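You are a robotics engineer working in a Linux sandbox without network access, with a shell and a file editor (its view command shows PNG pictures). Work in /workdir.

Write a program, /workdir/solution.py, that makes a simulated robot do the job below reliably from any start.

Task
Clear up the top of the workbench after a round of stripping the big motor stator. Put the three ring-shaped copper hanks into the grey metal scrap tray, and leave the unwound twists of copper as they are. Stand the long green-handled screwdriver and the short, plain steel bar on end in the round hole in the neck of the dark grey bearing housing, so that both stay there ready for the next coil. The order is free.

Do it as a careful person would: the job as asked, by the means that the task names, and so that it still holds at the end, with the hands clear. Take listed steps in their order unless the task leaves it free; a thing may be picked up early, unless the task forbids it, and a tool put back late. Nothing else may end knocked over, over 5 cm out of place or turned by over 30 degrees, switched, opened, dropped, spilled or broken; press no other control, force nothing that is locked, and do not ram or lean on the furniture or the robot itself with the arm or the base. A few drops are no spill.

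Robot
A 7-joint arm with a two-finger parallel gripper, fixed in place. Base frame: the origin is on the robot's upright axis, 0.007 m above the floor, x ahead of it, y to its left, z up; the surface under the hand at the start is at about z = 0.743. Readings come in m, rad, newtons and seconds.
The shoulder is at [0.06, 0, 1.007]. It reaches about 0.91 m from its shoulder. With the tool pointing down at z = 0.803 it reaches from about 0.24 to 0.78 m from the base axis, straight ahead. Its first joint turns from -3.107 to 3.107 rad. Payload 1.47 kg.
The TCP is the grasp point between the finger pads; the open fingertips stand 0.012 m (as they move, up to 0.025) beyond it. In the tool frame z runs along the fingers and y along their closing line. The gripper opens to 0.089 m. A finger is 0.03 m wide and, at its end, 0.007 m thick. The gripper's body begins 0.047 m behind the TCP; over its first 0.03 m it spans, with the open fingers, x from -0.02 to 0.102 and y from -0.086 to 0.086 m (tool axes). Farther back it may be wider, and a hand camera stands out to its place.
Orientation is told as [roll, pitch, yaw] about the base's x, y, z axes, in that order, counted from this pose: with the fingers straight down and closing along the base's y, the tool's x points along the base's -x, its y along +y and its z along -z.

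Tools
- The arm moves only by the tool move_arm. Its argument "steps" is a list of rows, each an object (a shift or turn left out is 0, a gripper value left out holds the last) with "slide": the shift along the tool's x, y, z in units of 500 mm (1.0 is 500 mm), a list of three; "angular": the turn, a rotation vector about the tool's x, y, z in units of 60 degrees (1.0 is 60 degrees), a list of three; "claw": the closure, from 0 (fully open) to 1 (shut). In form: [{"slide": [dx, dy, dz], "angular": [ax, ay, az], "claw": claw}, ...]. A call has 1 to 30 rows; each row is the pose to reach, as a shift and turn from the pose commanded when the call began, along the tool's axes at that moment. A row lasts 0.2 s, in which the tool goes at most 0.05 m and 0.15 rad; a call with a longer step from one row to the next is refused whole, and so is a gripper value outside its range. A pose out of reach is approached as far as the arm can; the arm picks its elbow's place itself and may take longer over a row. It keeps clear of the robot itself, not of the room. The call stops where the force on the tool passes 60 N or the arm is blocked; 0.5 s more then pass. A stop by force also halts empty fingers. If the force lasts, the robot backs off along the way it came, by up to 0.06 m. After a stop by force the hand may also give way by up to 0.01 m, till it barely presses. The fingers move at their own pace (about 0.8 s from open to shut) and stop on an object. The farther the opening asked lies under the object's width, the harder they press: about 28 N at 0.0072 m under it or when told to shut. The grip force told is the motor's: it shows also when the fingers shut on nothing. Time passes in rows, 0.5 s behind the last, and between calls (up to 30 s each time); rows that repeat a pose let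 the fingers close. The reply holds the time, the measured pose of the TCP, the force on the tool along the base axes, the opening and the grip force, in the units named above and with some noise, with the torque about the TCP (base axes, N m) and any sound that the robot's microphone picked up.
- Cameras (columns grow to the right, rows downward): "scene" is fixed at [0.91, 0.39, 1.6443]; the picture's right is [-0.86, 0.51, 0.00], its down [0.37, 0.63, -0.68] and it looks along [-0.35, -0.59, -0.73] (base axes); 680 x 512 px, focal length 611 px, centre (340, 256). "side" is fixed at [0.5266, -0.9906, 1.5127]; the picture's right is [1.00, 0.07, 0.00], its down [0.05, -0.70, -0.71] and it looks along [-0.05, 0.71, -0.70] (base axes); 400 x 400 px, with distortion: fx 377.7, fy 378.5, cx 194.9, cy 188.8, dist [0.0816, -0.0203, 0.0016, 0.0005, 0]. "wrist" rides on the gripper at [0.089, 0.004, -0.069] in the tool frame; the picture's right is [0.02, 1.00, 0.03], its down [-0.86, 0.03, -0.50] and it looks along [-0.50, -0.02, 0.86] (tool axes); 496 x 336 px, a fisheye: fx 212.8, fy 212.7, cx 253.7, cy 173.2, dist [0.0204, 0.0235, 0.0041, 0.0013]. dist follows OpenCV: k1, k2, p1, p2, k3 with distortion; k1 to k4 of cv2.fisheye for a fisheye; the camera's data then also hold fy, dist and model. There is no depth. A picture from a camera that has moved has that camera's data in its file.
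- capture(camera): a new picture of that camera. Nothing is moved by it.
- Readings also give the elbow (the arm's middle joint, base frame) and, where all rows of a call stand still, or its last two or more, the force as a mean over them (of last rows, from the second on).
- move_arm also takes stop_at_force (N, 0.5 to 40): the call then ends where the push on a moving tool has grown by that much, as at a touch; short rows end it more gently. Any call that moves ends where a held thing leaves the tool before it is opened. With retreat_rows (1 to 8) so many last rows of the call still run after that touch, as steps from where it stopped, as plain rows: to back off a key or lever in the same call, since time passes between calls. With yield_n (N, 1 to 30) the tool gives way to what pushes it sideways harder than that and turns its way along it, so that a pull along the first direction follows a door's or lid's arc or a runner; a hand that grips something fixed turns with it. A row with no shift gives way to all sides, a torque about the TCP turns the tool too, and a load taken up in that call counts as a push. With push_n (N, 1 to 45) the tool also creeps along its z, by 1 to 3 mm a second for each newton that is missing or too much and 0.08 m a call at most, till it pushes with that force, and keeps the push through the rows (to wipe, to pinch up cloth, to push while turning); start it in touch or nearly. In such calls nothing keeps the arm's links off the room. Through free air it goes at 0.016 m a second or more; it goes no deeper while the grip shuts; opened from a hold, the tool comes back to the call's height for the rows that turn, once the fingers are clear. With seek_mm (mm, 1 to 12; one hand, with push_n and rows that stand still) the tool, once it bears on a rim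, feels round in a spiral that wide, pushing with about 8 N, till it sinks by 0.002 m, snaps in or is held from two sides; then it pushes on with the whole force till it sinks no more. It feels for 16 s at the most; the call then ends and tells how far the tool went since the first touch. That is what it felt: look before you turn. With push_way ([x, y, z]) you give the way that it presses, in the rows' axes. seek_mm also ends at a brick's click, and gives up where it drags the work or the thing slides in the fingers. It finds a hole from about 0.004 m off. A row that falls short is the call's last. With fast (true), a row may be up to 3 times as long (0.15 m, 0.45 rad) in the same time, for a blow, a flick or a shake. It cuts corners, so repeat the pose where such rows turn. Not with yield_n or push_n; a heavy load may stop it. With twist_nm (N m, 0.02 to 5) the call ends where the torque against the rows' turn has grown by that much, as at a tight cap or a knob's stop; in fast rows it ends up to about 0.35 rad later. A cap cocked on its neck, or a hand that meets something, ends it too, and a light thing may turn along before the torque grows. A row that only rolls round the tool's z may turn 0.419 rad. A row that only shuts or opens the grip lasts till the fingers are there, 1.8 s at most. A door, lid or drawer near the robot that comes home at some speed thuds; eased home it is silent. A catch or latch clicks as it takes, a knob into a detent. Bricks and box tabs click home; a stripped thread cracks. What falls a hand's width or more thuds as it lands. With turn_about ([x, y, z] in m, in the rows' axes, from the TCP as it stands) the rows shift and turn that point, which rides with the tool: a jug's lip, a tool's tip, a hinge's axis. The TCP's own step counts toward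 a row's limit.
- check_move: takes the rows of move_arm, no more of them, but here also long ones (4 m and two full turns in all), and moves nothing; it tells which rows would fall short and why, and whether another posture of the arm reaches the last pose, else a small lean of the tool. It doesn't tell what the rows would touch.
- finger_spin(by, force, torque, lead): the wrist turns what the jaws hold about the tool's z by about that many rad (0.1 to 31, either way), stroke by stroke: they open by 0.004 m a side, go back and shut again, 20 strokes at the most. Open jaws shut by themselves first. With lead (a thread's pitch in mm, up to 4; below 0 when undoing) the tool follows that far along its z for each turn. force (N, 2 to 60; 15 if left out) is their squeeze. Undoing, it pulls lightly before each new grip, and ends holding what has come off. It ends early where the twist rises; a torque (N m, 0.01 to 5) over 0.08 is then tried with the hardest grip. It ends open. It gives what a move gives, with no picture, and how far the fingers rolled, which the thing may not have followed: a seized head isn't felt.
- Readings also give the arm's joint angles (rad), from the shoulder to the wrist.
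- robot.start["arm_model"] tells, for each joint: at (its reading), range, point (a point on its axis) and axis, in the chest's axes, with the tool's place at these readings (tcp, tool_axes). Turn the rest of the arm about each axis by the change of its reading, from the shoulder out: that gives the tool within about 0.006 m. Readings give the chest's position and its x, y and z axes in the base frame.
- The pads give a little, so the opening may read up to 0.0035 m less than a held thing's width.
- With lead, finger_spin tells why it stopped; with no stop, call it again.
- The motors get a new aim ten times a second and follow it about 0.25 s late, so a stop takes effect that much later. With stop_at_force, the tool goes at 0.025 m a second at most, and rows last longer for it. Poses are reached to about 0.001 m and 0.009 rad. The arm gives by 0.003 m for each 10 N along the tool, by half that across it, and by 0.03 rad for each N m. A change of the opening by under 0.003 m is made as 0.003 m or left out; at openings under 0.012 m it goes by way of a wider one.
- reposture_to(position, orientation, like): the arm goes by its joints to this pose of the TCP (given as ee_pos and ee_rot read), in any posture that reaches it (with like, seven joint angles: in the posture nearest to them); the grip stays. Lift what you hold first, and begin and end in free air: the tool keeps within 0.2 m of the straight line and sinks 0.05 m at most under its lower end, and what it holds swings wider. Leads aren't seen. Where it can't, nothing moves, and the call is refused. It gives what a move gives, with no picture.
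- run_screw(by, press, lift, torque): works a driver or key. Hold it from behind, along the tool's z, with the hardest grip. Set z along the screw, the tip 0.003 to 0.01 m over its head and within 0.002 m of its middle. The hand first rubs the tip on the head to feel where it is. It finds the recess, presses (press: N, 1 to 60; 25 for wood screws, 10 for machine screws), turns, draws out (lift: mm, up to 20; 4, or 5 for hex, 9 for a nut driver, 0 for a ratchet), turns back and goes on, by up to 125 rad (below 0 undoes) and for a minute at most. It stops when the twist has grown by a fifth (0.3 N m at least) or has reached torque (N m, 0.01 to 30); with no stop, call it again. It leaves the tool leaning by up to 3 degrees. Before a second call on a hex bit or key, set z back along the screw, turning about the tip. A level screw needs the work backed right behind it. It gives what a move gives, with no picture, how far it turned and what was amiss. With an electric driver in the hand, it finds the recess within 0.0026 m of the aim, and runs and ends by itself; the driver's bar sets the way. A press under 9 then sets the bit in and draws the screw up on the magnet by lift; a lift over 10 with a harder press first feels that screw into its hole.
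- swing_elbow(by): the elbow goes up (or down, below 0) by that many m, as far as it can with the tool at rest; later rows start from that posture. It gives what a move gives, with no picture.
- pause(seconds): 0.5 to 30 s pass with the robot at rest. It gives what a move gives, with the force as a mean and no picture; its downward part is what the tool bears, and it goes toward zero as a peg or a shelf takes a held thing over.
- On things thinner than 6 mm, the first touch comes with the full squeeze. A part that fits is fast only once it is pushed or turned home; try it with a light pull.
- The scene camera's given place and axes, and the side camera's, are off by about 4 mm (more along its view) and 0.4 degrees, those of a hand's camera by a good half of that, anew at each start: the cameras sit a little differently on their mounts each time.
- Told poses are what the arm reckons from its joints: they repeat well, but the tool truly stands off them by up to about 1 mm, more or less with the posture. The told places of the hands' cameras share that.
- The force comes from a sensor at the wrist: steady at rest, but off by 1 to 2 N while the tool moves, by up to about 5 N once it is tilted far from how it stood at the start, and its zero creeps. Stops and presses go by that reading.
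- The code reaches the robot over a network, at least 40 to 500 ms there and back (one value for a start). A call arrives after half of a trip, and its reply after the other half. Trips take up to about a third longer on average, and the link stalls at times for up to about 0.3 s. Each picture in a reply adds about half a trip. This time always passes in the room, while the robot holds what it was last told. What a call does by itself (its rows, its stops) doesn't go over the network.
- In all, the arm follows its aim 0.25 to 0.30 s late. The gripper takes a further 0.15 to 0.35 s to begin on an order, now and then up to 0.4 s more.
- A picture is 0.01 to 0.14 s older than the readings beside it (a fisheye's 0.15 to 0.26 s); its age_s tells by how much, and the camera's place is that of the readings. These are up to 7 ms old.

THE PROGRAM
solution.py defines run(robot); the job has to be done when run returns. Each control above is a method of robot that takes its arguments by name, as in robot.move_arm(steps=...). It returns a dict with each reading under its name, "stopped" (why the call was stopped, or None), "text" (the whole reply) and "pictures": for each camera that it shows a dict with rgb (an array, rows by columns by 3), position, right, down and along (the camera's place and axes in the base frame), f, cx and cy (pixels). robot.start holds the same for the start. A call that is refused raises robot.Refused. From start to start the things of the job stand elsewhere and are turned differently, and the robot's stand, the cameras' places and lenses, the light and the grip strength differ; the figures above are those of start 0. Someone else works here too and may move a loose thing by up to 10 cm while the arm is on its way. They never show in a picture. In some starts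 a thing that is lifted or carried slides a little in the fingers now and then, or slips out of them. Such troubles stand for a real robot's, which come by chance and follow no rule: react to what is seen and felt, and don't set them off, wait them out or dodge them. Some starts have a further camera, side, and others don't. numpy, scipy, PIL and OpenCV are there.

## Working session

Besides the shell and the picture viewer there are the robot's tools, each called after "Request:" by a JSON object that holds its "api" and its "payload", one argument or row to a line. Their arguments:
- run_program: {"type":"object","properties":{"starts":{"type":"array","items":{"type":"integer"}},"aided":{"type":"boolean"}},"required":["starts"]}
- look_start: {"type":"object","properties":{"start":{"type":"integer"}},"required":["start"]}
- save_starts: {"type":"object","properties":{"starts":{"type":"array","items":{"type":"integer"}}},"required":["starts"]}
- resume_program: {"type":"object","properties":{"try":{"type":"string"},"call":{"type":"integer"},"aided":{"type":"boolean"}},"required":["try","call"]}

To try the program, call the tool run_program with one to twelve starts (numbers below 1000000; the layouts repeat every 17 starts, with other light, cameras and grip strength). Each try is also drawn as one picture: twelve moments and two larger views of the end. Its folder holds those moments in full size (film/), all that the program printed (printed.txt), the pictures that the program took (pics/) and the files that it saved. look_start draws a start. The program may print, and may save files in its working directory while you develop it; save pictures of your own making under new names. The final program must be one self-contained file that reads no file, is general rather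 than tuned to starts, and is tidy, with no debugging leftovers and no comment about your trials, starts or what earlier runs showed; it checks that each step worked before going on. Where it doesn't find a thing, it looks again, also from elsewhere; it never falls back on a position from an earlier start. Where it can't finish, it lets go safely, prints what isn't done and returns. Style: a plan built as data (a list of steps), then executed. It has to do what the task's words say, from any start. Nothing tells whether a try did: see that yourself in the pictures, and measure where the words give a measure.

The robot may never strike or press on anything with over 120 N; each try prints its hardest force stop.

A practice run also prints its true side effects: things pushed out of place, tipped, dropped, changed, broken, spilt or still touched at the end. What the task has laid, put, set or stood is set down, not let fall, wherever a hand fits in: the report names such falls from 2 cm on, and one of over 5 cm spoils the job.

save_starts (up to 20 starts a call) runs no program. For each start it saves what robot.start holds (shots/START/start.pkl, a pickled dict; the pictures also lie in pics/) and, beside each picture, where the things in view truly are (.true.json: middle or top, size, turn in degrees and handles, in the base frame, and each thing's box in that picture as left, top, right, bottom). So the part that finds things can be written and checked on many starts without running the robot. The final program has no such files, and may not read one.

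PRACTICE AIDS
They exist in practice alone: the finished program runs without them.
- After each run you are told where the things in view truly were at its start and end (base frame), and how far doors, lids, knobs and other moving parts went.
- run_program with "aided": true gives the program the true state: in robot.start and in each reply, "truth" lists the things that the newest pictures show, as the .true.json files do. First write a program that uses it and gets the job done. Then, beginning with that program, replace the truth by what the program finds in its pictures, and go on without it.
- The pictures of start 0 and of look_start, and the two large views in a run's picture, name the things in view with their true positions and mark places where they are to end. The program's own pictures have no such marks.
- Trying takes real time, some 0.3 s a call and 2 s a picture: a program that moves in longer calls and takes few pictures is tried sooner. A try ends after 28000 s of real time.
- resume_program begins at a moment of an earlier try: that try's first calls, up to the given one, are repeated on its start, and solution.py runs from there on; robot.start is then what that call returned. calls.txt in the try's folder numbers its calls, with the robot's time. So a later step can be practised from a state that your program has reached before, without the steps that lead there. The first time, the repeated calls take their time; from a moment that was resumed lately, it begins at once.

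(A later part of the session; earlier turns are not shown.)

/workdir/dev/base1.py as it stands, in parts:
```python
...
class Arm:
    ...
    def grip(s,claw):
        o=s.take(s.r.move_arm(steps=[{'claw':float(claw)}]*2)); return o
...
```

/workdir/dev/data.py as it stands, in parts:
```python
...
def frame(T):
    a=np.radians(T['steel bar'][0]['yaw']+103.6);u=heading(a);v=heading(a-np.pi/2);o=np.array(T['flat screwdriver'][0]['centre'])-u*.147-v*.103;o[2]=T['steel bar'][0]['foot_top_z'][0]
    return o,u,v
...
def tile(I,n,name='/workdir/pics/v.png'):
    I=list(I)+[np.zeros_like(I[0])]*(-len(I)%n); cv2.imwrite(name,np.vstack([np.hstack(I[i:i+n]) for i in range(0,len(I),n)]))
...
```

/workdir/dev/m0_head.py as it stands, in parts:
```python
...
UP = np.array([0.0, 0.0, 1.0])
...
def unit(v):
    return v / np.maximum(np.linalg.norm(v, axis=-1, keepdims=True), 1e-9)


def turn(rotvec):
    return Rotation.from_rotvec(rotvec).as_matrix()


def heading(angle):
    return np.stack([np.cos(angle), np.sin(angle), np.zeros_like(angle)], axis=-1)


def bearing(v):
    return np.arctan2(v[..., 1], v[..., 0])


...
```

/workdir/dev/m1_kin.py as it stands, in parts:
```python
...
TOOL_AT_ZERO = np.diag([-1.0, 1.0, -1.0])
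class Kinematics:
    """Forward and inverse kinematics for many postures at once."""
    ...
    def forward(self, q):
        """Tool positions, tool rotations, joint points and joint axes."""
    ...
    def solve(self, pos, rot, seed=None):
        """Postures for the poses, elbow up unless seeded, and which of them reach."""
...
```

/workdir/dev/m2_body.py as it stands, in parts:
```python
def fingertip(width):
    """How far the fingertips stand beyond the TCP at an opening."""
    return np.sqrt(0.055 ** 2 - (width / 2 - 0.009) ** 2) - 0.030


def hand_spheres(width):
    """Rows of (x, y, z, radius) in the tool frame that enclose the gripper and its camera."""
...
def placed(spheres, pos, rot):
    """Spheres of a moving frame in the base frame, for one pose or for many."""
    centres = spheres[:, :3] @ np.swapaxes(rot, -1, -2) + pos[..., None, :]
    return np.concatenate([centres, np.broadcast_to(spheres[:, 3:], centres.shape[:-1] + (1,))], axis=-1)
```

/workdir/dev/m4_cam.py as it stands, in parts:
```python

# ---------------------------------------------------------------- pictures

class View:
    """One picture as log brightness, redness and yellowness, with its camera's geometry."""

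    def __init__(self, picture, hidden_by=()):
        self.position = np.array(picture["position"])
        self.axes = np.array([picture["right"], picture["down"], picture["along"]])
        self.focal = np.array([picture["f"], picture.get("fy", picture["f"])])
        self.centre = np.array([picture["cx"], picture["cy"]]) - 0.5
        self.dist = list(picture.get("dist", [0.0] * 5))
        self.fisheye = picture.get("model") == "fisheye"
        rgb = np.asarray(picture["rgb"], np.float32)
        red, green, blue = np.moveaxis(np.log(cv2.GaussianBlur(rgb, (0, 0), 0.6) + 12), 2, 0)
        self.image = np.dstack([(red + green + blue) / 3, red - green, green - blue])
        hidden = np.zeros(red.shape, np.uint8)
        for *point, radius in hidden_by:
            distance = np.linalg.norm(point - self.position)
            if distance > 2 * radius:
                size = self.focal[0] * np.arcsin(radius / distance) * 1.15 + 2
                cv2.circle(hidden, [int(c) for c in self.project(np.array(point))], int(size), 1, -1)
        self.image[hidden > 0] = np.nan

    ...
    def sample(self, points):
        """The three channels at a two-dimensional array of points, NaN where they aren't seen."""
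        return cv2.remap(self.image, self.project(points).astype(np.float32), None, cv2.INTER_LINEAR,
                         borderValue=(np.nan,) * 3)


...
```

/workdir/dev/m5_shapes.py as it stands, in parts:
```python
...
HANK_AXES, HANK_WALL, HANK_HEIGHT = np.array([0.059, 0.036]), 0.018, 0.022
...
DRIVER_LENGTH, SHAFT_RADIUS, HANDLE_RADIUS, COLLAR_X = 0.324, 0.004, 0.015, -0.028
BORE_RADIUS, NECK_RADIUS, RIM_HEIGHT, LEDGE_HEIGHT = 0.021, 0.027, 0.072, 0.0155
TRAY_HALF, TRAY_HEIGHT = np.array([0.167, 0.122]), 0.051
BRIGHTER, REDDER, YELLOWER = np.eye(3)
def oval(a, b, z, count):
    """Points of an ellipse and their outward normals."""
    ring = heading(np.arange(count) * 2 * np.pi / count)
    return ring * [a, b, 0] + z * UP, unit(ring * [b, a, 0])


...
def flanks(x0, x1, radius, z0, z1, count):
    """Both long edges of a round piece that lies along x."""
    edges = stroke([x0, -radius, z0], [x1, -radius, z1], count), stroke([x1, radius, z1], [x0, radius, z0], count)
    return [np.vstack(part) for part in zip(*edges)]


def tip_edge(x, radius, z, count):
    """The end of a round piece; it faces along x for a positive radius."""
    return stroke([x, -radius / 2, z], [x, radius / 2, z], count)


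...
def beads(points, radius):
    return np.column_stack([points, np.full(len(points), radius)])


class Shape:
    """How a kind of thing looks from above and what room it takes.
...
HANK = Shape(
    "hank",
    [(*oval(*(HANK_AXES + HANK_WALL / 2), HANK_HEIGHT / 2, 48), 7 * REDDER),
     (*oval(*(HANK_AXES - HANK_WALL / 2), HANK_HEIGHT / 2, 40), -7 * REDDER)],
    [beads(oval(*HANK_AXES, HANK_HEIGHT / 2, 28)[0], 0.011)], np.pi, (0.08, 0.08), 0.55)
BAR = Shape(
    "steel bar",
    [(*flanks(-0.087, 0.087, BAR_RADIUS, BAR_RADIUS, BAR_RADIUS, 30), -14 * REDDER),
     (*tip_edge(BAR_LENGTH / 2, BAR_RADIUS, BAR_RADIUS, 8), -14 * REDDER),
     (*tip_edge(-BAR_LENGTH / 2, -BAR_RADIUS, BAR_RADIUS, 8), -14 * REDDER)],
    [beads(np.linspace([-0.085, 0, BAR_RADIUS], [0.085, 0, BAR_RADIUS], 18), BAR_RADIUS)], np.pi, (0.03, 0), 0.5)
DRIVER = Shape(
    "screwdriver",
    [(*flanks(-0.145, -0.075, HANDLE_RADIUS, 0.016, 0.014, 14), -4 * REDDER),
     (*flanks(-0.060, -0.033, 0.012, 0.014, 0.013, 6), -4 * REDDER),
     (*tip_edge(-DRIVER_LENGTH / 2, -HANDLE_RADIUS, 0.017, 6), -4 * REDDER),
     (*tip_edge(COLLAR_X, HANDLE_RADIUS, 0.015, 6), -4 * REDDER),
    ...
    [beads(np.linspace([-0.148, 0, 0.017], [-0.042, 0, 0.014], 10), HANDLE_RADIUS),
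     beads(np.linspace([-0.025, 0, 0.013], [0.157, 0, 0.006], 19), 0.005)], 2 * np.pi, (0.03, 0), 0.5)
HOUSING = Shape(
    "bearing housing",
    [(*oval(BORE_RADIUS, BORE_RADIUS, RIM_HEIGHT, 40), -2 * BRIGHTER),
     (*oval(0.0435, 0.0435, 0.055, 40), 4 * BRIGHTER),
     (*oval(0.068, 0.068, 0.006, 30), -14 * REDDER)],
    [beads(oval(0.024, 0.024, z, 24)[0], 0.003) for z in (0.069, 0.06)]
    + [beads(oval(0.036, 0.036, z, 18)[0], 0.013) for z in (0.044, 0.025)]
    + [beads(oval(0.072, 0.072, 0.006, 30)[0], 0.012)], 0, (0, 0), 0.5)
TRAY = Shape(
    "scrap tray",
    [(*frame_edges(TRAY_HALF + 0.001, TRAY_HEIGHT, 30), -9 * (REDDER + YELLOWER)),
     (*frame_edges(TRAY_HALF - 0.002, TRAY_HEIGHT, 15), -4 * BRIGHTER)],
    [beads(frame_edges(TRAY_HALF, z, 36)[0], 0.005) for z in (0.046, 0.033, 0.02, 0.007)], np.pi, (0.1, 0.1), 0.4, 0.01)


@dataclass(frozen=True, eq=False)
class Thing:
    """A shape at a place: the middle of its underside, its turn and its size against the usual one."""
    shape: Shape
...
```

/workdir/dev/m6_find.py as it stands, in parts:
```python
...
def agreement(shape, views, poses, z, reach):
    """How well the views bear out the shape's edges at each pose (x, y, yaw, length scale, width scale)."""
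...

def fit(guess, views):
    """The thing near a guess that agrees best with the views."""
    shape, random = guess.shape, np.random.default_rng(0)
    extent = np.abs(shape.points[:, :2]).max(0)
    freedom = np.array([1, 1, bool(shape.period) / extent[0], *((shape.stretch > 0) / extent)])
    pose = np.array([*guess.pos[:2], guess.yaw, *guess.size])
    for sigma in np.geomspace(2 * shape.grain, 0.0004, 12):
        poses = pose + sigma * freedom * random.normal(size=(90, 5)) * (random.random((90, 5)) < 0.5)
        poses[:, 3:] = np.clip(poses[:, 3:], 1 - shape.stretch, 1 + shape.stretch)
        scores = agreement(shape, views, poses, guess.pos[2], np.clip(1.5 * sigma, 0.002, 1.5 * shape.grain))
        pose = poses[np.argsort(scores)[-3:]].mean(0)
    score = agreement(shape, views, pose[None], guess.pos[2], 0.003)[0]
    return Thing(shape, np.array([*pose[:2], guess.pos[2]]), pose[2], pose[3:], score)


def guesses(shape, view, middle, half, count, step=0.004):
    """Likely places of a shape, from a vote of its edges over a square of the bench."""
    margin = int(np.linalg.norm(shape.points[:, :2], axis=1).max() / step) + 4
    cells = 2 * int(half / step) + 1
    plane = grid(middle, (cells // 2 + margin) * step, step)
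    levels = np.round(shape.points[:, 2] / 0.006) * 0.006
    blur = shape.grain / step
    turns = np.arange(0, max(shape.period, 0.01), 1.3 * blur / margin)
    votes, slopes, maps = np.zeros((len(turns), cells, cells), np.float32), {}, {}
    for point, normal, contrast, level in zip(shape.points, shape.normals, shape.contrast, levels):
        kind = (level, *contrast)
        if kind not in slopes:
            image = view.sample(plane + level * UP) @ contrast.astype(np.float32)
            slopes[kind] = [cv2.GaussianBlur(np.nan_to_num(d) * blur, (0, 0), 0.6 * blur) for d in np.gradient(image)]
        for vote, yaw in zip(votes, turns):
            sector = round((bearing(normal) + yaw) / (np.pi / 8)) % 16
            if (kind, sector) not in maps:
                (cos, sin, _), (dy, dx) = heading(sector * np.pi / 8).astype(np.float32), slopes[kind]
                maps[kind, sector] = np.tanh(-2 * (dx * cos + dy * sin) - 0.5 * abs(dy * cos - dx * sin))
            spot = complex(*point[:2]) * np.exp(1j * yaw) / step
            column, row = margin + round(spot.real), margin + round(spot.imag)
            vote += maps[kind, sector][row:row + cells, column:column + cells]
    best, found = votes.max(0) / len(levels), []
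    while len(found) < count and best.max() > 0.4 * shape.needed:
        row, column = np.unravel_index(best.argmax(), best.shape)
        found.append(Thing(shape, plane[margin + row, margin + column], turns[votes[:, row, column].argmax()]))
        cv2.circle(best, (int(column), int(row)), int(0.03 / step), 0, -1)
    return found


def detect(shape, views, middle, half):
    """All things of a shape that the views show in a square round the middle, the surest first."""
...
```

View /workdir/pics/v.png

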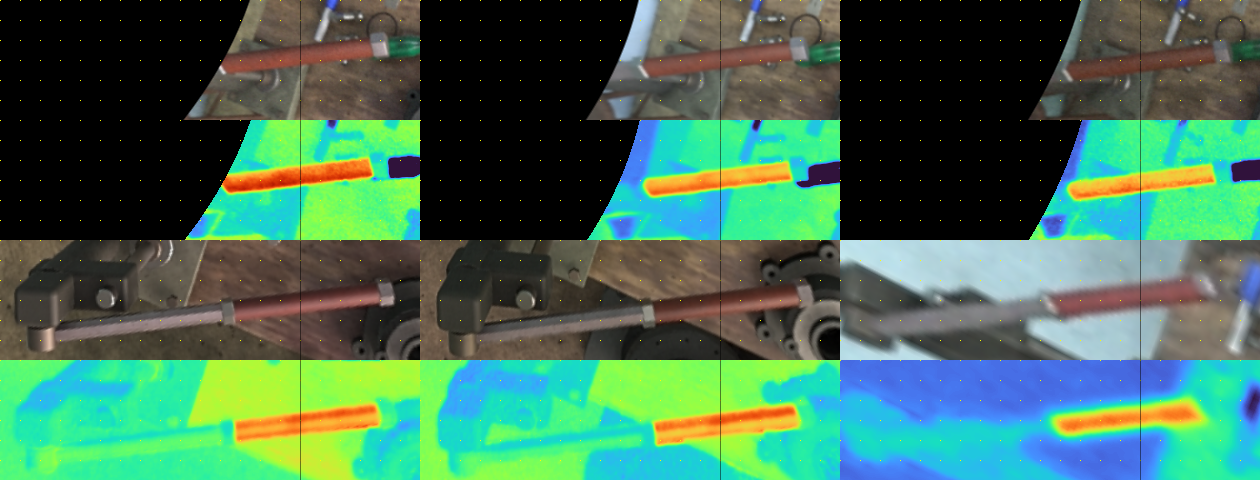

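```bash
cd /workdir/dev && python3 - <<'E'
s=open('m5_shapes.py').read()
s=s.replace('''

@dataclass(frozen=True, eq=False)''','''LEVER = Shape(
    "press lever",
    [(*flanks(-0.07, 0.07, 0.009, 0.172, 0.140, 24), 5 * REDDER),
     (*tip_edge(0.0735, 0.009, 0.139, 8), 5 * REDDER),
     (*tip_edge(-0.0735, -0.009, 0.173, 8), 5 * REDDER)],
    [beads(np.linspace([-0.26, 0, 0.215], [0.082, 0, 0.137], 36), 0.015)]
    + [beads(np.linspace([x, 0.04, 0.03], [x, 0.04, 0.22], 6), 0.05) for x in (-0.19, -0.26)],
    2 * np.pi, (0.04, 0), 0.6)


@dataclass(frozen=True, eq=False)''')
s=s.replace("np.pi, (0.03, 0), 0.5)\nDRIVER","np.pi, (0.03, 0), 0.62)\nDRIVER").replace("2 * np.pi, (0.03, 0), 0.5)","2 * np.pi, (0.03, 0), 0.58)").replace("(0.1, 0.1), 0.4, 0.01)","(0.12, 0.12), 0.5, 0.01)").replace("0, (0, 0), 0.5)","0, (0, 0), 0.45)")
s+='''
    def seen_in(self, view):
        """The share of its outline that a view takes in."""
        return np.isfinite(view.sample((self.shape.points @ self.rot.T + self.pos)[None])[..., 0]).mean()

'''
s=s.replace("[:2])\n\n\n    def seen_in","[:2])\n\n    def seen_in")
open('m5_shapes.py','w').write(s)
s=open('m6_find.py').read()
a=s.index("def fit(");b=s.index("def guesses(")
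s=s[:a]+'''def fit(guess, views):
    """The thing near a guess that agrees best with the views, by line searches from coarse to fine."""
    shape, pose = guess.shape, np.array([*guess.pos[:2], guess.yaw, *guess.size])
    length, width = np.abs(shape.points[:, :2]).max(0)
    along, across = np.pad(guess.rot.T[:2, :2], ((0, 0), (0, 3)))
    spin, longer, wider = np.diag([0, 0, 1 / length, 1 / length, 1 / width])[2:]
    pairs = zip(((across, spin), (along, longer), (across, wider)), (shape.period, *shape.stretch))
    moves = [across, along] + [spin] * bool(shape.period)
    moves += [(shift + sign * change) / 2 for (shift, change), free in pairs if free for sign in (1, -1)]
    for span, reach in (3 * shape.grain, shape.grain), (2 * shape.grain, 0.003), (shape.grain, 0.002), (0.003, 0.002):
        for move in moves:
            poses = pose + np.outer(np.linspace(-span, span, 17), move)
            poses[:, 3:] = np.clip(poses[:, 3:], 1 - shape.stretch, 1 + shape.stretch)
            scores = agreement(shape, views, poses, guess.pos[2], reach) - 1e-4 * np.abs(np.arange(17) - 8)
            weights = np.exp((scores - scores.max()) / 0.004) * (np.abs(np.arange(17) - scores.argmax()) <= 3)
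            pose = np.average(poses, 0, weights)
    score = agreement(shape, views, pose[None], guess.pos[2], 0.003)[0]
    return Thing(shape, np.array([*pose[:2], guess.pos[2]]), pose[2], pose[3:], score)


'''+s[b:]
s+='''
def standing_rod(shape, view, housing, spans):
    """Score and spheres of the rod that best explains a streak rising out of the bore.

    A span is (from, to, radius, contrast), measured from the rod's lower end.
    """
    count, random = 6000, np.random.default_rng(0)
    ways = random.uniform(0, 2 * np.pi, count)
    at_rim = heading(ways) * random.uniform(0.011, 0.019, (count, 1)) + RIM_HEIGHT * UP
    if shape is DRIVER:
        feet = -heading(ways) * random.uniform(0.002, 0.012, (count, 1))
    else:
        feet = heading(ways + random.normal(0, 1.5, count)) * 0.014 + LEDGE_HEIGHT * UP
    axes = unit(at_rim - feet)
    feet = feet + housing.pos + random.normal(0, 0.002, (count, 3))
    sideways = unit(np.cross(axes, feet - view.position))[:, None]
    scores = 0
    for start, end, radius, contrast in spans:
        points = feet[:, None] + np.linspace(start, end, 12)[:, None] * axes[:, None]
        inside = view.sample(points)
        steps = [(inside - view.sample(points + sign * (radius + 0.004) * sideways)) @ contrast for sign in (1, -1)]
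        scores = scores + np.nan_to_num(np.tanh(np.minimum(*steps))).clip(0).mean(1) / len(spans)
    best = scores.argmax()
    spheres = [beads(feet[best] + np.outer(np.arange(start - 0.01, end + 0.015, 0.008), axes[best]), radius)
               for start, end, radius, _ in spans]
    return scores[best], np.vstack(spheres)

'''
open('m6_find.py','w').write(s)
s=open('m4_cam.py').read()
s=s.replace('''    def __init__(self, picture, hidden_by=()):''','''    def __init__(self, picture, hidden_by):''')
s=s.replace('''        hidden = np.zeros(red.shape, np.uint8)
        for *point, radius in hidden_by:
''','''        self.hide(hidden_by)

    def hide(self, spheres):
        """Blank what lies behind the spheres."""
        hidden = np.zeros(self.image.shape[:2], np.uint8)
        for *point, radius in spheres:
''')
open('m4_cam.py','w').write(s)
E
cat > m3_arm.py <<'E'

class Trouble(Exception):
    """A step went otherwise than planned."""


class Arm:
    """Moves the tool and keeps track of its commanded pose and of its grip."""

    def __init__(self, robot):
        self.robot, self.kinematics = robot, Kinematics(robot.start)
        self.reading = robot.start
        self.pos, self.rot = self.measured()
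        self.gripping = False

    @property
    def joints(self):
        return np.array(self.reading["joint angles"])

    @property
    def width(self):
        return self.reading["width"]

    def measured(self):
        rot = Rotation.from_euler("xyz", self.reading["ee_rot"]).as_matrix() @ TOOL_AT_ZERO
        return np.array(self.reading["ee_pos"]), rot

    def note(self, reading):
        self.reading = reading
        pos, rot = self.measured()
        if reading["stopped"] or np.linalg.norm(pos - self.pos) < 0.006 and not self.gripping:
            self.pos = pos
        if reading["stopped"] and angle_between(rot, self.rot) > 0.025:
            self.rot = rot
        if self.gripping and self.width < 0.003:
            self.gripping = False
            raise Trouble("it has left the fingers")

    def follow(self, positions, rotations, force=None):
        """Go through the poses, a row each. With a force, stop at a touch and tell whether there was one."""
        guard = {"stop_at_force": force} if force else {}
        for first in range(0, len(positions), 30):
            poses = list(zip(positions[first:first + 30], rotations[first:first + 30]))
            rows = [{"slide": ((pos - self.pos) @ self.rot / 0.5).tolist(),
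                     "angular": (Rotation.from_matrix(self.rot.T @ rot).as_rotvec() / np.radians(60)).tolist()}
                    for pos, rot in poses]
            reading = self.robot.move_arm(steps=rows, **guard)
            self.pos, self.rot = poses[-1]
            self.note(reading)
            if reading["stopped"] and force:
                return True
            if reading["stopped"]:
                raise Trouble(reading["stopped"])
            if np.linalg.norm(self.measured()[0] - self.pos) > 0.01:
                raise Trouble("the arm fell short of its pose")
        return False

    def shift(self, way, pace=0.015, force=None):
        """Go straight by pace metres a row."""
        count = int(np.linalg.norm(way) / pace) + 1
        return self.follow(np.linspace(self.pos, self.pos + way, count + 1)[1:], [self.rot] * count, force)

    def lower(self, depth, beyond, force):
        """Sink to a surface expected at a depth, slowly over the last stretch; returns how much higher it stopped."""
        level = self.pos[2] - depth
        if not self.shift(-UP * max(depth - 0.008, 0), 0.004, force):
            self.shift(UP * (level - beyond - self.pos[2]), 0.0015, force)
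        return self.pos[2] - level

    def pivot(self, point, rotvec, force):
        """Turn slowly about a point until something is touched."""
        turns = turn(np.linspace(np.zeros(3), rotvec, int(np.linalg.norm(rotvec) / 0.012) + 2)[1:])
        return self.follow(point + turns @ (self.pos - point), turns @ self.rot, force)

    def glide(self, postures, pos, rot):
        """Follow the tool's track along a row of postures, easing in and out, and end exactly at a pose."""
        track, turns = self.kinematics.forward(postures)[:2]
        share = np.linspace(0, 1, len(postures))[:, None]
        track = track + (1 - share) * (self.pos - track[0]) + share * (pos - track[-1])
        first, last = Rotation.from_matrix([self.rot @ turns[0].T, rot @ turns[-1].T]).as_rotvec()
        turns = Rotation.from_matrix(turn((1 - share) * first + share * last) @ turns)
        pace, turning = (0.025, 0.09) if self.gripping else (0.04, 0.13)
        rows = np.maximum(np.linalg.norm(np.diff(track, axis=0), axis=1) / pace,
                          (turns[1:] * turns[:-1].inv()).magnitude() / turning)
        clock = np.cumsum(np.r_[0, rows + 1e-6])
        count = int(clock[-1]) + 4
        speed = np.minimum(np.minimum(np.arange(1, count + 1), np.arange(count, 0, -1)), 4)
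        times = np.cumsum(speed) / speed.sum() * clock[-1]
        self.follow(interp1d(clock, track, axis=0)(times), Slerp(clock, turns)(times).as_matrix())

    def raise_elbow(self):
        self.note(self.robot.swing_elbow(by=0.2))

    def open_to(self, width):
        self.gripping = False
        self.note(self.robot.move_arm(steps=[{"claw": 1 - width / FULL_OPENING}] * 2))

    def picture(self, camera):
        self.note(self.robot.pause(seconds=0.5))
        return self.robot.capture(camera=camera)["pictures"][camera]

E
cat > m7_world.py <<'E'

# ---------------------------------------------------------------- what is known of the bench

ROUGH_BENCH_HEIGHT = 0.75
TALLEST_CLUTTER = 0.45
SECTORS = 120


class World:
    """The things found so far, and how far out from the shoulder the bench has been seen to be clear."""

    def __init__(self, shoulder):
        self.shoulder, self.top = shoulder, ROUGH_BENCH_HEIGHT
        self.things, self.standing = [], {}
        self.clear_to = np.full(SECTORS, 0.45)
        self.column = beads(np.linspace(shoulder - 0.3 * UP, shoulder, 8), 0.09)

    def all(self, shape):
        return [thing for thing in self.things if thing.shape is shape]

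    def one(self, shape):
        if not self.all(shape):
            raise Trouble(f"the {shape.name} hasn't been found")
        return self.all(shape)[0]

    def forget(self, things):
        self.things = [thing for thing in self.things if thing not in things]

    def enter(self, thing):
        self.forget([old for old in self.all(thing.shape) if thing.shape is not HANK or old.distance(thing.pos) < 0.03])
        self.things.append(thing)
        if thing.shape is not LEVER:
            inner = replace(thing, size=thing.size * 0.75) if thing.shape is TRAY else thing
            sector, radius = self.polar(inner.spheres)
            for step in (-1, 0, 1):
                np.maximum.at(self.clear_to, (sector + step) % SECTORS, radius)
            self.clear_to = grey_closing(self.clear_to, 9, mode="wrap")

    def in_tray(self, thing):
        return any((np.abs((thing.spheres[:, :3] - tray.pos) @ tray.rot)[:, :2] < TRAY_HALF * tray.size).all()
                   for tray in self.all(TRAY))

    def polar(self, spheres):
        offset = spheres[..., :2] - self.shoulder[:2]
        sector = np.round(bearing(offset) * SECTORS / (2 * np.pi)).astype(int) % SECTORS
        return sector, np.linalg.norm(offset, axis=-1) + spheres[..., 3]

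    def heights(self, spheres):
        return spheres[..., 2] - spheres[..., 3] - self.top

    def trespass(self, spheres):
        """How far each set of spheres pokes into the clutter behind the things of the job."""
        sector, radius = self.polar(spheres)
        return np.minimum(radius - self.clear_to[sector], TALLEST_CLUTTER - self.heights(spheres)).max(-1)

    def gap(self, spheres, but=None):
        """The least distance from each set of spheres to the known things, up to 0.05 m."""
        solids = np.vstack([self.column, *self.standing.values()] + [t.spheres for t in self.things if t is not but])
        gaps = np.full(spheres.shape[:-1], 0.05)
        for radius in np.unique(solids[:, 3]):
            centres, reach = solids[solids[:, 3] == radius, :3], radius + 0.1
            near = ((spheres[..., :3] > centres.min(0) - reach) & (spheres[..., :3] < centres.max(0) + reach)).all(-1)
            distance = cKDTree(centres).query(spheres[near][:, :3], distance_upper_bound=reach)[0]
            gaps[near] = np.minimum(gaps[near], distance - radius - spheres[near][:, 3])
        return gaps.min(-1)

E
cat > m8_plan.py <<'E'

# ---------------------------------------------------------------- choosing poses and routes

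NOTHING = np.zeros((0, 4))
HOVER = 0.06
LEAN = 0.26


def over(value, limit):
    return np.maximum(value - limit, 0)


@dataclass
class Grasps:
    """Tool poses in a thing's own frame, with a cost each."""
    pos: np.ndarray
    rot: np.ndarray
    cost: np.ndarray

    def __getitem__(self, index):
        return Grasps(self.pos[index], self.rot[index], self.cost[index])

    def tool(self, pos, rot):
        """The tool poses when the thing is at the given poses."""
        return pos + (rot @ self.pos[..., None])[..., 0], rot @ self.rot


def pinches(sites, tilts, leans, opening):
    """Grasps from above at sites (x, y, direction of the wall or rod, cost), with the fingertips just off the bench.

    Tilts turn the tool about its closing line and leans about the wall or rod; both are (angle, cost).
    """
    tip = fingertip(opening)
    corners = np.array(list(product((-0.015, 0.015), (-opening / 2 - 0.007, opening / 2 + 0.007), (tip,))))
    either_way = [sorted({(sign * angle, cost) for angle, cost in turns for sign in (1, -1)}) for turns in (tilts, leans)]
    x, y, way, cost, flip, tilt, tilt_cost, lean, lean_cost = np.array(
        [np.hstack(choice) for choice in product(sites, (0, np.pi), *either_way)]).T
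    rot = Rotation.from_euler("ZXY", np.column_stack([way + flip, lean, tilt])).as_matrix() @ TOOL_AT_ZERO
    pos = np.column_stack([x, y, 0 * x]) - rot[:, :, 2] * (tip - 0.007)
    pos[:, 2] = 0.001 - (rot[:, 2] @ corners.T).min(1)
    return Grasps(pos, rot, cost + tilt_cost + lean_cost)


def grasps_on(thing):
    if thing.shape is HANK:
        points, normals = oval(*HANK_AXES * thing.size, 0, 16)
        sites = [(*point[:2], bearing(normal) + np.pi / 2, 0.6 * abs(normal[0])) for point, normal in zip(points, normals)]
        tilts, leans = [(0, 0), (0.2, 0.2), (0.35, 0.6), (0.5, 1.6)], [(0, 0), (0.12, 1)]
    elif thing.shape is DRIVER:
        sites = [(COLLAR_X + 0.025 + x, 0, 0, 60 * x) for x in (0, 0.01, 0.02, 0.035, 0.05, 0.08)]
        tilts, leans = [(0, 0), (0.12, 0.3), (0.24, 1.5), (0.4, 4)], [(0, 0), (0.1, 0.3), (0.2, 0.9), (0.3, 2.5)]
    else:
        sites = [(x, 0, 0, 300 * x * x) for x in np.linspace(-0.06, 0.06, 9)]
        tilts, leans = [(0, 0), (0.12, 0.1), (0.24, 0.5), (0.36, 1.5), (0.5, 3)], [(0, 0), (0.08, 1)]
    return pinches(sites, tilts, leans, HANDLING[thing.shape].opening)


class Planner:
    def __init__(self, arm, world):
        self.arm, self.world, self.kinematics = arm, world, arm.kinematics

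    def body(self, postures, width, load=NOTHING):
        """Spheres round the forearm, the hand and its load."""
        pos, rot, points, _ = self.kinematics.forward(postures)
        forearm = np.stack([*np.linspace(points[:, 3], points[:, 5], 6), points[:, 6]], 1)
        forearm = np.pad(forearm, ((0, 0), (0, 0), (0, 1)), constant_values=0.055)
        return np.concatenate([forearm, placed(np.vstack([hand_spheres(width), load]), pos, rot)], 1)

    def strain(self, q):
        """The cost of postures near a joint's end, a stretched or folded elbow or a straight wrist."""
        margin = np.minimum(q - self.kinematics.low, self.kinematics.high - q)
        return (6 * (over(0.5, margin) ** 2).sum(1) + 6 * over(0.8, q[:, 3]) ** 2 + 6 * over(q[:, 3], 2.5) ** 2
                + 12 * over(0.7, q[:, 5]) ** 2 + 12 * over(-0.3, q[:, 1]) ** 2)

    def rate(self, stations, width, load=NOTHING, but=None):
        """Cost and first posture of many manoeuvres, each passing one pose of every station (positions, rotations)."""
        postures, strain, gap, trespass = [], 0, np.inf, 0
        for pos, rot in stations:
            q, reached = self.kinematics.solve(pos, rot, postures[-1] if postures else None)
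            postures.append(q)
            spheres = self.body(q, width, load)
            bulk = self.world.heights(spheres)[:, spheres[0, :, 3] > 0.016].min(1)
            gap = np.minimum(gap, np.minimum(self.world.gap(spheres, but), bulk - 0.015))
            strain = np.maximum(strain, np.where(reached & (q[:, 5] > 0.2), self.strain(q), np.inf))
            trespass = np.maximum(trespass, self.world.trespass(spheres))
        crowding = np.where(gap < -0.006, np.inf, 40 * over(0.025, gap) + 400 * over(0.006, gap))
        return strain + crowding + 15 * over(trespass, 0.01) + 40 * over(trespass, 0.06), postures[0]

    def effort(self, start, end):
        return 0.25 * np.linalg.norm(end - start, axis=-1)

    def cheapest(self, costs, rate):
        """Index and posture of the best choice; rate prices a batch of indices on top of their own costs."""
        order, best = np.argsort(costs)[:4000], (np.inf, None, None)
        for batch in np.array_split(order, len(order) // 400 + 1):
            if not len(batch) or costs[batch[0]] > best[0] - 0.8:
                break
            extra, postures = rate(batch)
            pick = (costs[batch] + extra).argmin()
            best = min(best, (costs[batch[pick]] + extra[pick], batch[pick], postures[pick]), key=lambda b: b[0])
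        if best[1] is None:
            raise Trouble("no free pose is in reach")
        return best[1:]

    def route(self, goal, load):
        """Postures along a curve to the goal, bent as little as it takes to clear everything."""
        start, random = self.arm.joints, np.random.default_rng(0)
        t = np.linspace(0, 1, 36)[:, None]
        straight, bends = start + t * (goal - start), 6.75 * np.hstack([t * (1 - t) ** 2, t ** 2 * (1 - t)])

        def margins(curves):
            spheres = self.body(curves.reshape(-1, 7), self.arm.width, load)
            found = [self.world.gap(spheres) - 0.02, self.world.heights(spheres).min(1) - 0.045,
                     0.03 - self.world.trespass(spheres)]
            return np.stack(found, -1).reshape(len(curves), -1, 3)

        allowed = np.minimum(margins(straight[None, [0, -1]]).min(1), 0)
        bend, tries = np.zeros((2, 7)), 1
        for spread in (0, 0.15, 0.25, 0.15, 0.1, 0.2, 0.1, 0.05, 0.3, 0.2, 0.1, 0.05):
            trials = bend + spread * random.normal(size=(tries, 2, 7)) * (random.random((tries, 2, 7)) < 0.4)
            trials[0], tries = bend, 60
            trials[1:5] = bend + np.multiply.outer((0.02, 0.05, 0.1, 0.2), [[0, -1, 0, 0.3, 0, 0.7, 0]])[:len(trials) - 1]
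            lack = over(allowed, margins(straight + bends @ trials))
            cost = 100 * (lack.max(1) + 2 * lack.mean(1)).sum(1) + np.linalg.norm(trials, axis=(1, 2))
            bend, worst = trials[cost.argmin()], lack[cost.argmin()].max()
            if worst < 0.004:
                break
        if worst > 0.012:
            raise Trouble("no free route was found")
        return straight + bends @ bend

    def viewpoint(self, mount, target, distance, load, used):
        """A tool pose that shows the target to the wrist camera from above, away from the places already used."""
        place, axes = mount
        sight = unit(axes[2] - 0.25 * axes[1])
        inward = bearing(self.world.shoulder - target)
        slant, side, back, roll = np.array(list(product(
            (0.01, 0.2, 0.4, 0.6, 0.8), (0, -1, 1), (1, 1.25, 1.6), np.arange(10) * np.pi / 5))).T
        ray = -(heading(inward + side) * np.sin(slant)[:, None] + UP * np.cos(slant)[:, None])
        level = Rotation.align_vectors([-UP, heading(inward)], [sight, unit(np.cross(sight, axes[0]))])[0].as_matrix()
        rot = turn(unit(np.cross(-UP, ray)) * slant[:, None]) @ turn(np.outer(roll, UP)) @ level
        eye = target - ray * distance * back[:, None]
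        pos = eye - rot @ place
        cost = 4 * slant ** 2 + 3 * (back - 1) + sum(25 * over(0.14, np.linalg.norm(eye - u, axis=1)) for u in used)

        def rate(i):
            extra, q = self.rate([(pos[i], rot[i])], self.arm.width, load)
            spheres = self.body(q, self.arm.width, load)
            caution = 100 * over(self.world.trespass(spheres), 0.02) + 200 * over(0.03, self.world.gap(spheres))
            return extra + caution + self.effort(self.arm.joints, q), q

        index, posture = self.cheapest(cost, rate)
        return pos[index], rot[index], posture

    def picks(self, thing, grasps, opening):
        """The grasps that can be made where the thing lies, priced, and the postures above them."""
        pos, rot = grasps.tool(thing.pos, thing.rot)
        cost, postures = self.rate([(pos + UP * rise, rot) for rise in (HOVER, HOVER / 2, 0)], opening, but=thing)
        usable = np.isfinite(cost)
        return replace(grasps, cost=grasps.cost + cost)[usable], postures[usable]

    def transfer(self, grasps, postures, goals, opening):
        """The best pair of a grasp and a goal, and the posture in which that goal is approached."""
        g, k = np.indices((len(grasps.cost), len(goals.cost))).reshape(2, -1)
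        pos, rot = grasps[g].tool(goals.pos[k], goals.rot[k])
        stretch = np.linalg.norm(pos - 0.247 * rot[:, :, 2] - self.world.shoulder, axis=1)
        hint = 60 * over(stretch, 0.7) + 6 * over(rot[:, 2, 2], 0)

        def rate(i):
            cost, q = self.rate(goals.stations(pos[i], rot[i]), opening)
            return cost + self.effort(postures[g[i]], q), q

        index, posture = self.cheapest(grasps.cost[g] + goals.cost[k] + hint, rate)
        return g[index], pos[index], rot[index], posture


@dataclass
class Goals:
    """Poses of a carried thing just above where it is to go, and the tool poses that follow from there."""
    pos: np.ndarray
    rot: np.ndarray
    cost: np.ndarray
    stations: Callable


def tray_goals(world, hank, still_to_come):
    """Places on the tray's floor that keep off its walls and off other hanks, and leave room for those to come."""
    tray, ways = world.one(TRAY), np.arange(24) * np.pi / 12
    long, short = HANK_AXES * hank.size + HANK_WALL / 2

    def extent(angle):
        return np.hypot(long * np.cos(angle), short * np.sin(angle))

    def crowding(pos_a, yaw_a, pos_b, yaw_b):
        reach_a, reach_b = extent(ways - yaw_a[:, None]), extent(ways - yaw_b[:, None])
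        gap = ((pos_a[:, None] - pos_b) @ heading(ways).T - reach_a[:, None] - reach_b).max(2)
        return 60 * over(0.015, gap) + np.minimum(400 * over(0.004, gap), 5)

    x, y, yaw = np.array(list(product(np.linspace(-1, 1, 9), (-1, 0, 1), np.arange(6) * np.pi / 6))).T
    room = TRAY_HALF * tray.size - 0.022
    pos = tray.pos + np.column_stack([x * (room[0] - extent(yaw)), y * (room[1] - extent(yaw - np.pi / 2)), 0 * x]) @ tray.rot.T
    yaw = yaw + tray.yaw
    cost = 25 * over(np.linalg.norm((pos - world.shoulder)[:, :2], axis=1), 0.76)
    for other in filter(world.in_tray, world.all(HANK)):
        cost += crowding(pos, yaw, other.pos[None], np.array([other.yaw]))[:, 0] * (other is not hank)
    between = crowding(pos, yaw, pos, yaw)
    second = between + cost
    if still_to_come == 1:
        cost = cost + second.min(1)
    elif still_to_come > 1:
        cost = cost + [(row[:, None] + row + between).min() for row in second]
    rise = (TRAY_HEIGHT + 0.02) * UP
    return Goals(np.tile(pos + rise, (2, 1)), turn(np.outer(np.r_[yaw, yaw + np.pi], UP)), np.tile(cost, 2),
                 lambda at, rot: [(at, rot), (at - rise, rot)])


def bench_goals(thing):
    """Places on the bench at or near where a thing was taken from."""
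    x, y = np.array(list(product((0, -0.03, 0.03), repeat=2))).T
    return Goals(thing.pos + np.column_stack([x, y, HOVER + 0 * x]), np.tile(thing.rot, (len(x), 1, 1)),
                 100 * np.hypot(x, y), lambda at, rot: [(at, rot), (at - HOVER * UP, rot)])


def bore_goals(world, rod):
    """The rod on end over the bore, facing every way: the screwdriver blade down, the bar either way up."""
    bore, length = world.one(HOUSING).pos, HANDLING[rod.shape].length
    way, pitch = np.array(list(product(np.arange(24) * np.pi / 12, (1,) if rod.shape is DRIVER else (1, -1)))).T
    rot = Rotation.from_euler("ZY", np.column_stack([way, pitch * np.pi / 2])).as_matrix()
    pos = np.tile(bore + (RIM_HEIGHT + 0.025 + length / 2) * UP, (len(way), 1))

    def stations(at, tool):
        ahead = unit(tool[:, :, 2] * [1, 1, 0])
        down = at - (RIM_HEIGHT + 0.025 - LEDGE_HEIGHT * (rod.shape is BAR)) * UP
        lean = turn(np.cross(UP, ahead) * LEAN * (rod.shape is DRIVER))
        rest = bore + (lean @ (down - bore)[..., None])[..., 0]
        return [(at, tool), (down, tool), (rest, lean @ tool), (rest - 0.07 * ahead, lean @ tool)]

    return Goals(pos, rot, 0 * way, stations)

E
cat > m9_job.py <<'E'

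# ---------------------------------------------------------------- the work

class Job:
    def __init__(self, robot):
        self.arm = Arm(robot)
        self.world = World(self.arm.kinematics.shoulder)
        self.planner = Planner(self.arm, self.world)
        self.held, self.grasp, self.fumbled = None, None, []
        pictures = robot.start["pictures"]
        self.fixed_cameras = [camera for camera in pictures if camera != "wrist"]
        self.views = [self.view_of(picture) for picture in pictures.values()]
        wrist = self.view_of(pictures["wrist"])
        self.mount = (wrist.position - self.arm.pos) @ self.arm.rot, wrist.axes @ self.arm.rot
        self.middle = None

    # ---- moving and looking

    @property
    def load(self):
        """The held thing's spheres in the tool frame."""
        if not self.arm.gripping:
            return NOTHING
        return placed(self.held.body, -self.grasp.pos @ self.grasp.rot, self.grasp.rot.T)

    def on_bench(self, point):
        return np.array([*point[:2], self.world.top])

    def travel(self, pos, rot, posture):
        self.arm.glide(self.planner.route(posture, self.load), pos, rot)
        if self.arm.reading["elbow"][2] < self.arm.kinematics.forward(posture[None])[2][0, 3, 2] - 0.02:
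            self.arm.raise_elbow()

    def view_of(self, picture):
        hand = placed(np.vstack([hand_spheres(self.arm.width), self.load]), *self.arm.measured())
        return View(picture, np.vstack([hand, *self.world.standing.values()]))

    def snap(self, camera="wrist"):
        self.views = self.views[-3:] + [self.view_of(self.arm.picture(camera))]
        return self.views[-1]

    def look(self, target, distance, used):
        self.travel(*self.planner.viewpoint(self.mount, target, distance, self.load, used))
        view = self.snap()
        used.append(view.position)
        return view

    def sightings(self, shape, view, middle, half, lenience=0.0):
        """Things of a shape in a view, without mistaking the screwdriver's shaft for the bar."""
        found = detect(shape, [view], self.on_bench(middle), half, lenience)
        if shape is BAR:
            for driver in self.world.all(DRIVER):
                tree = cKDTree(driver.spheres[:, :2])
                found = [bar for bar in found if np.median(tree.query(bar.spheres[:, :2])[0]) > 0.012]
        if shape is LEVER:
            found = [fit(replace(lever, yaw=lever.yaw + np.pi * (lever.rot[:, 0] @ (self.middle - lever.pos) < 0)), [view])
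                     for lever in found]
        return found

    def keep_up(self, view):
        """Follow the loose things in a view that are no longer where they were."""
        for old in [thing for shape in (HOUSING, DRIVER, BAR, HANK) for thing in self.world.all(shape)]:
            if old.seen_in(view) < 0.8 or old.distance(view.position) > 0.35 or self.world.in_tray(old):
                continue
            others = [thing for thing in self.world.all(old.shape) if thing is not old]
            found = [thing for thing in self.sightings(old.shape, view, old.pos, 0.12)
                     if all(thing.distance(other.pos) > 0.03 for other in others)]
            if found and np.abs(found[0].spheres - old.spheres).max() > 0.012:
                self.world.forget([old])
                self.world.enter(found[0])

    def leads(self, shape, wanted):
        """Places to look for a thing: where it was, then what wider and wider searches turn up."""
        yield from sorted(filter(wanted, self.world.all(shape)), key=lambda thing: thing.distance(self.arm.pos))
        used = []
        searches = [lambda: list(self.views), lambda: [self.snap(camera) for camera in self.fixed_cameras]]
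        across = np.cross(UP, unit((self.middle - self.world.shoulder) * [1, 1, 0]))
        searches += [lambda side=side: [self.look(self.middle + side * across, 0.38, used)] for side in (0, -0.25, 0.25)]
        for search in searches:
            found = [thing for view in search() for thing in self.sightings(shape, view, self.middle, 0.55, 0.1)
                     if wanted(thing)]
            support = {thing: sum(other.score ** 2 for other in found if other.distance(thing.pos) < 0.06) + thing.score
                       for thing in found}
            if found:
                yield max(found, key=support.get)

    def locate(self, shape, wanted=lambda thing: True):
        """Find a thing and take its place from a picture aimed at it."""
        used, height = [], shape.points[:, 2].mean() * UP
        for lead in self.leads(shape, wanted):
            for _ in range(2):
                view = self.look(lead.pos + height, VIEW_DISTANCE[shape], used)
                found = list(filter(wanted, self.sightings(shape, view, lead.pos, 0.15)))
                if shape is HANK:
                    found.sort(key=lambda thing: thing.distance(lead.pos))
                    self.world.forget([lead])
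                if not found:
                    break
                self.world.enter(found[0])
                if found[0].distance(lead.pos) < 0.05:
                    self.keep_up(view)
                    self.world.enter(found[0])
                    return found[0]
                lead = found[0]
                used.clear()
        raise Trouble(f"the {shape.name} wasn't found")

    # ---- the bench

    def find_hanks(self):
        """A first idea of where the work lies, from any camera; the wrist looks round if none shows it."""
        start = self.arm.joints
        for swing in (0, 0.4, -0.4, 0.8, -0.8):
            if swing:
                postures = np.linspace(self.arm.joints, start + swing * np.eye(7)[0], 12)
                self.arm.glide(postures, *(part[0] for part in self.arm.kinematics.forward(postures[-1:])[:2]))
                self.views = [self.snap(camera) for camera in ("wrist", *self.fixed_cameras)]
            found = [self.sightings(HANK, view, self.world.shoulder + [0.3, 0, 0], 0.8)[:HANKS] for view in self.views]
            hanks = max(found, key=lambda hanks: sum(hank.score for hank in hanks))
            if len(hanks) > 1:
                return hanks
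        raise Trouble("no hanks were found")

    def feel_bench(self):
        """Find the work and touch the bench inside a hank to learn its height."""
        if self.middle is None:
            for hank in self.find_hanks():
                self.world.enter(hank)
            self.middle = np.mean([hank.pos for hank in self.world.all(HANK)], 0)
        self.arm.open_to(0.014)
        self.arm.raise_elbow()
        view = self.look(self.middle, 0.38, [])
        for shape in (HOUSING, DRIVER, BAR, HANK):
            for thing in self.sightings(shape, view, self.middle, 0.4)[:HANKS if shape is HANK else 1]:
                self.world.enter(thing)
        hank = self.locate(HANK)
        sites = [(0, 0, way, 0) for way in np.arange(6) * np.pi / 6]
        grasps, postures = self.planner.picks(hank, pinches(sites, [(0, 0), (0.2, 1), (0.4, 2)], [(0, 0)], 0.014), 0.014)
        index, posture = self.planner.cheapest(
            grasps.cost, lambda i: (self.planner.effort(self.arm.joints, postures[i]), postures[i]))
        self.approach(hank, grasps[index], posture)
        level = self.arm.pos[2] - HOVER - 0.001
        touched = self.arm.shift(-UP * (HOVER + 0.03), 0.002, 3)
        rise = self.arm.pos[2] - level
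        self.arm.shift(UP * HOVER)
        if not touched or rise > 0.02:
            raise Trouble("the bench wasn't felt where it should be")
        self.world.top += rise
        self.world.things = [replace(thing, pos=self.on_bench(thing.pos)) for thing in self.world.things]
        self.middle = self.on_bench(self.middle)

    # ---- taking and letting go

    def approach(self, thing, grasp, posture):
        """Hover over a grasp and make sure that the thing is still there."""
        pos, rot = grasp.tool(thing.pos, thing.rot)
        self.travel(pos + HOVER * UP, rot, posture)
        view = self.snap()
        again, seen = fit(thing, [view]), thing.seen_in(view)
        if seen > 0.25 and (again.score < 0.35 * seen or abs((again.pos - thing.pos) @ rot[:, 1]) > 0.012):
            raise Trouble(f"the {thing.shape.name} isn't where it was")

    def take(self, thing, goals):
        """Pick a thing up by a grasp that also suits one of the goals."""
        handling = HANDLING[thing.shape]
        grasps, postures = self.planner.picks(thing, grasps_on(thing), handling.opening)
        for place in self.fumbled:
            grasps.cost += np.linalg.norm(grasps.tool(thing.pos, thing.rot)[0] - place, axis=1) < 0.012
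        index = self.planner.transfer(grasps, postures, goals, handling.opening)[0]
        self.arm.open_to(handling.opening)
        self.approach(thing, grasps[index], postures[index])
        place = self.arm.pos - HOVER * UP
        rise = self.arm.lower(HOVER, 0.006, 3)
        self.arm.shift(0.0012 * UP)
        if rise < handling.widths[1]:
            self.arm.open_to(0)
        if not (rise < handling.widths[1] and handling.widths[0] < self.arm.width < handling.widths[1]):
            self.fumbled.append(place)
            self.arm.open_to(handling.opening)
            self.arm.shift(place + HOVER * UP - self.arm.pos)
            raise Trouble(f"the fingers didn't close on the {thing.shape.name}")
        self.held, self.arm.gripping = thing, True
        self.grasp = replace(grasps[index], pos=grasps.pos[index] + (self.arm.pos - place) * UP)
        self.world.forget([thing])
        self.arm.shift(HOVER * UP, 0.008)

    def carry(self, goals):
        opening = HANDLING[self.held.shape].opening
        self.travel(*self.planner.transfer(self.grasp[None], self.arm.joints[None], goals, opening)[1:])

    def put_back(self):
        """Lay the held thing on the bench again."""
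        self.carry(bench_goals(self.held))
        self.let_go()

    def let_go(self):
        """Lower the held thing until it rests, open and rise."""
        self.arm.lower(self.world.heights(placed(self.load, self.arm.pos, self.arm.rot)).min(), 0.02, 4)
        self.arm.open_to(HANDLING[self.held.shape].opening)
        self.arm.shift(HOVER * UP)

    def held_place(self):
        rot = self.arm.rot @ self.grasp.rot.T
        return replace(self.held, pos=self.on_bench(self.arm.pos - rot @ self.grasp.pos), yaw=bearing(rot[:, 0]))

    # ---- hanks

    def stow_hank(self, count):
        if self.arm.gripping:
            self.count_hanks()
        else:
            hank = self.locate(HANK, lambda thing: not self.world.in_tray(thing))
            self.take(hank, tray_goals(self.world, hank, HANKS - count))
        self.carry(tray_goals(self.world, self.held, HANKS - count))
        tray, above = self.world.one(TRAY), self.arm.pos[2]
        lying = list(filter(self.world.in_tray, self.world.all(HANK)))
        met_wall = False
        for nudges in range(4):
            rise = self.arm.lower(TRAY_HEIGHT + 0.017, 0.012, 4)
            on_wall = rise > HANK_HEIGHT + 0.01
            if not on_wall and (rise < 0.01 or not lying or met_wall or nudges > 1):
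                self.world.enter(self.held_place())
                self.arm.open_to(HANDLING[HANK].opening)
                self.arm.shift((above - self.arm.pos[2]) * UP, 0.01)
                return
            met_wall, middle = met_wall or on_wall, self.held_place().pos
            way = tray.pos - middle if on_wall else middle - min(lying, key=lambda hank: hank.distance(middle)).pos
            self.arm.shift((above - self.arm.pos[2]) * UP, 0.01)
            self.arm.shift(0.012 * unit(way))
        raise Trouble("the hank didn't go down into the tray")

    def count_hanks(self):
        """Look into the tray and tell how many hanks lie in it."""
        expected = list(filter(self.world.in_tray, self.world.all(HANK)))
        tray, view = self.locate(TRAY), self.views[-1]
        self.world.forget(expected)
        confirmed = [hank for hank in (fit(hank, [view]) for hank in expected) if hank.score > 0.42]
        for hank in confirmed + self.sightings(HANK, view, tray.pos, 0.2):
            self.world.enter(hank)
        return sum(map(self.world.in_tray, self.world.all(HANK)))

    def hanks_stowed(self, count):
        return self.count_hanks() >= count

    # ---- rods

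    def stand_rod(self, shape):
        self.locate(HOUSING)
        if not self.arm.gripping:
            rod = self.locate(shape)
            self.take(rod, bore_goals(self.world, rod))
        self.carry(bore_goals(self.world, self.held))
        ends = (np.outer((0.5, -0.5), [HANDLING[shape].length, 0, 0]) - self.grasp.pos) @ self.grasp.rot
        probe = Probe(self.arm, min(ends, key=lambda end: self.arm.rot[2] @ end), self.world.one(HOUSING).pos)
        try:
            if shape is DRIVER:
                probe.seat_blade()
            else:
                probe.seat_bar(self.world.standing.get(DRIVER))
        except Trouble:
            probe.withdraw()
            raise
        self.arm.open_to(0.02)
        self.arm.open_to(0.045)
        self.arm.shift(-0.07 * probe.ahead, 0.006)

    def rod_stands(self, shape):
        """Look whether the rod rises out of the bore, and note how the rods there lean."""
        used, before = [], dict(self.world.standing)
        housing = self.world.one(HOUSING)
        self.world.standing = {}
        for _ in range(3):
            self.world.standing = {None: placed(ROD_CONE, housing.pos, np.eye(3))}
            viewpoint = self.planner.viewpoint(self.mount, housing.pos + 0.16 * UP, 0.28, self.load, used)
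            self.world.standing = before
            self.travel(*viewpoint)
            self.world.standing = {}
            view = self.snap()
            used.append(view.position)
            for rod in (DRIVER, BAR):
                score, spheres = standing_rod(rod, view, housing, HANDLING[rod].streaks)
                if score > 0.4:
                    self.world.standing[rod] = spheres
                    view.hide(spheres)
                if rod is shape and score > 0.4:
                    self.world.standing = {**before, **self.world.standing}
                    return True
        return False

E
```

```text
(no output)
```

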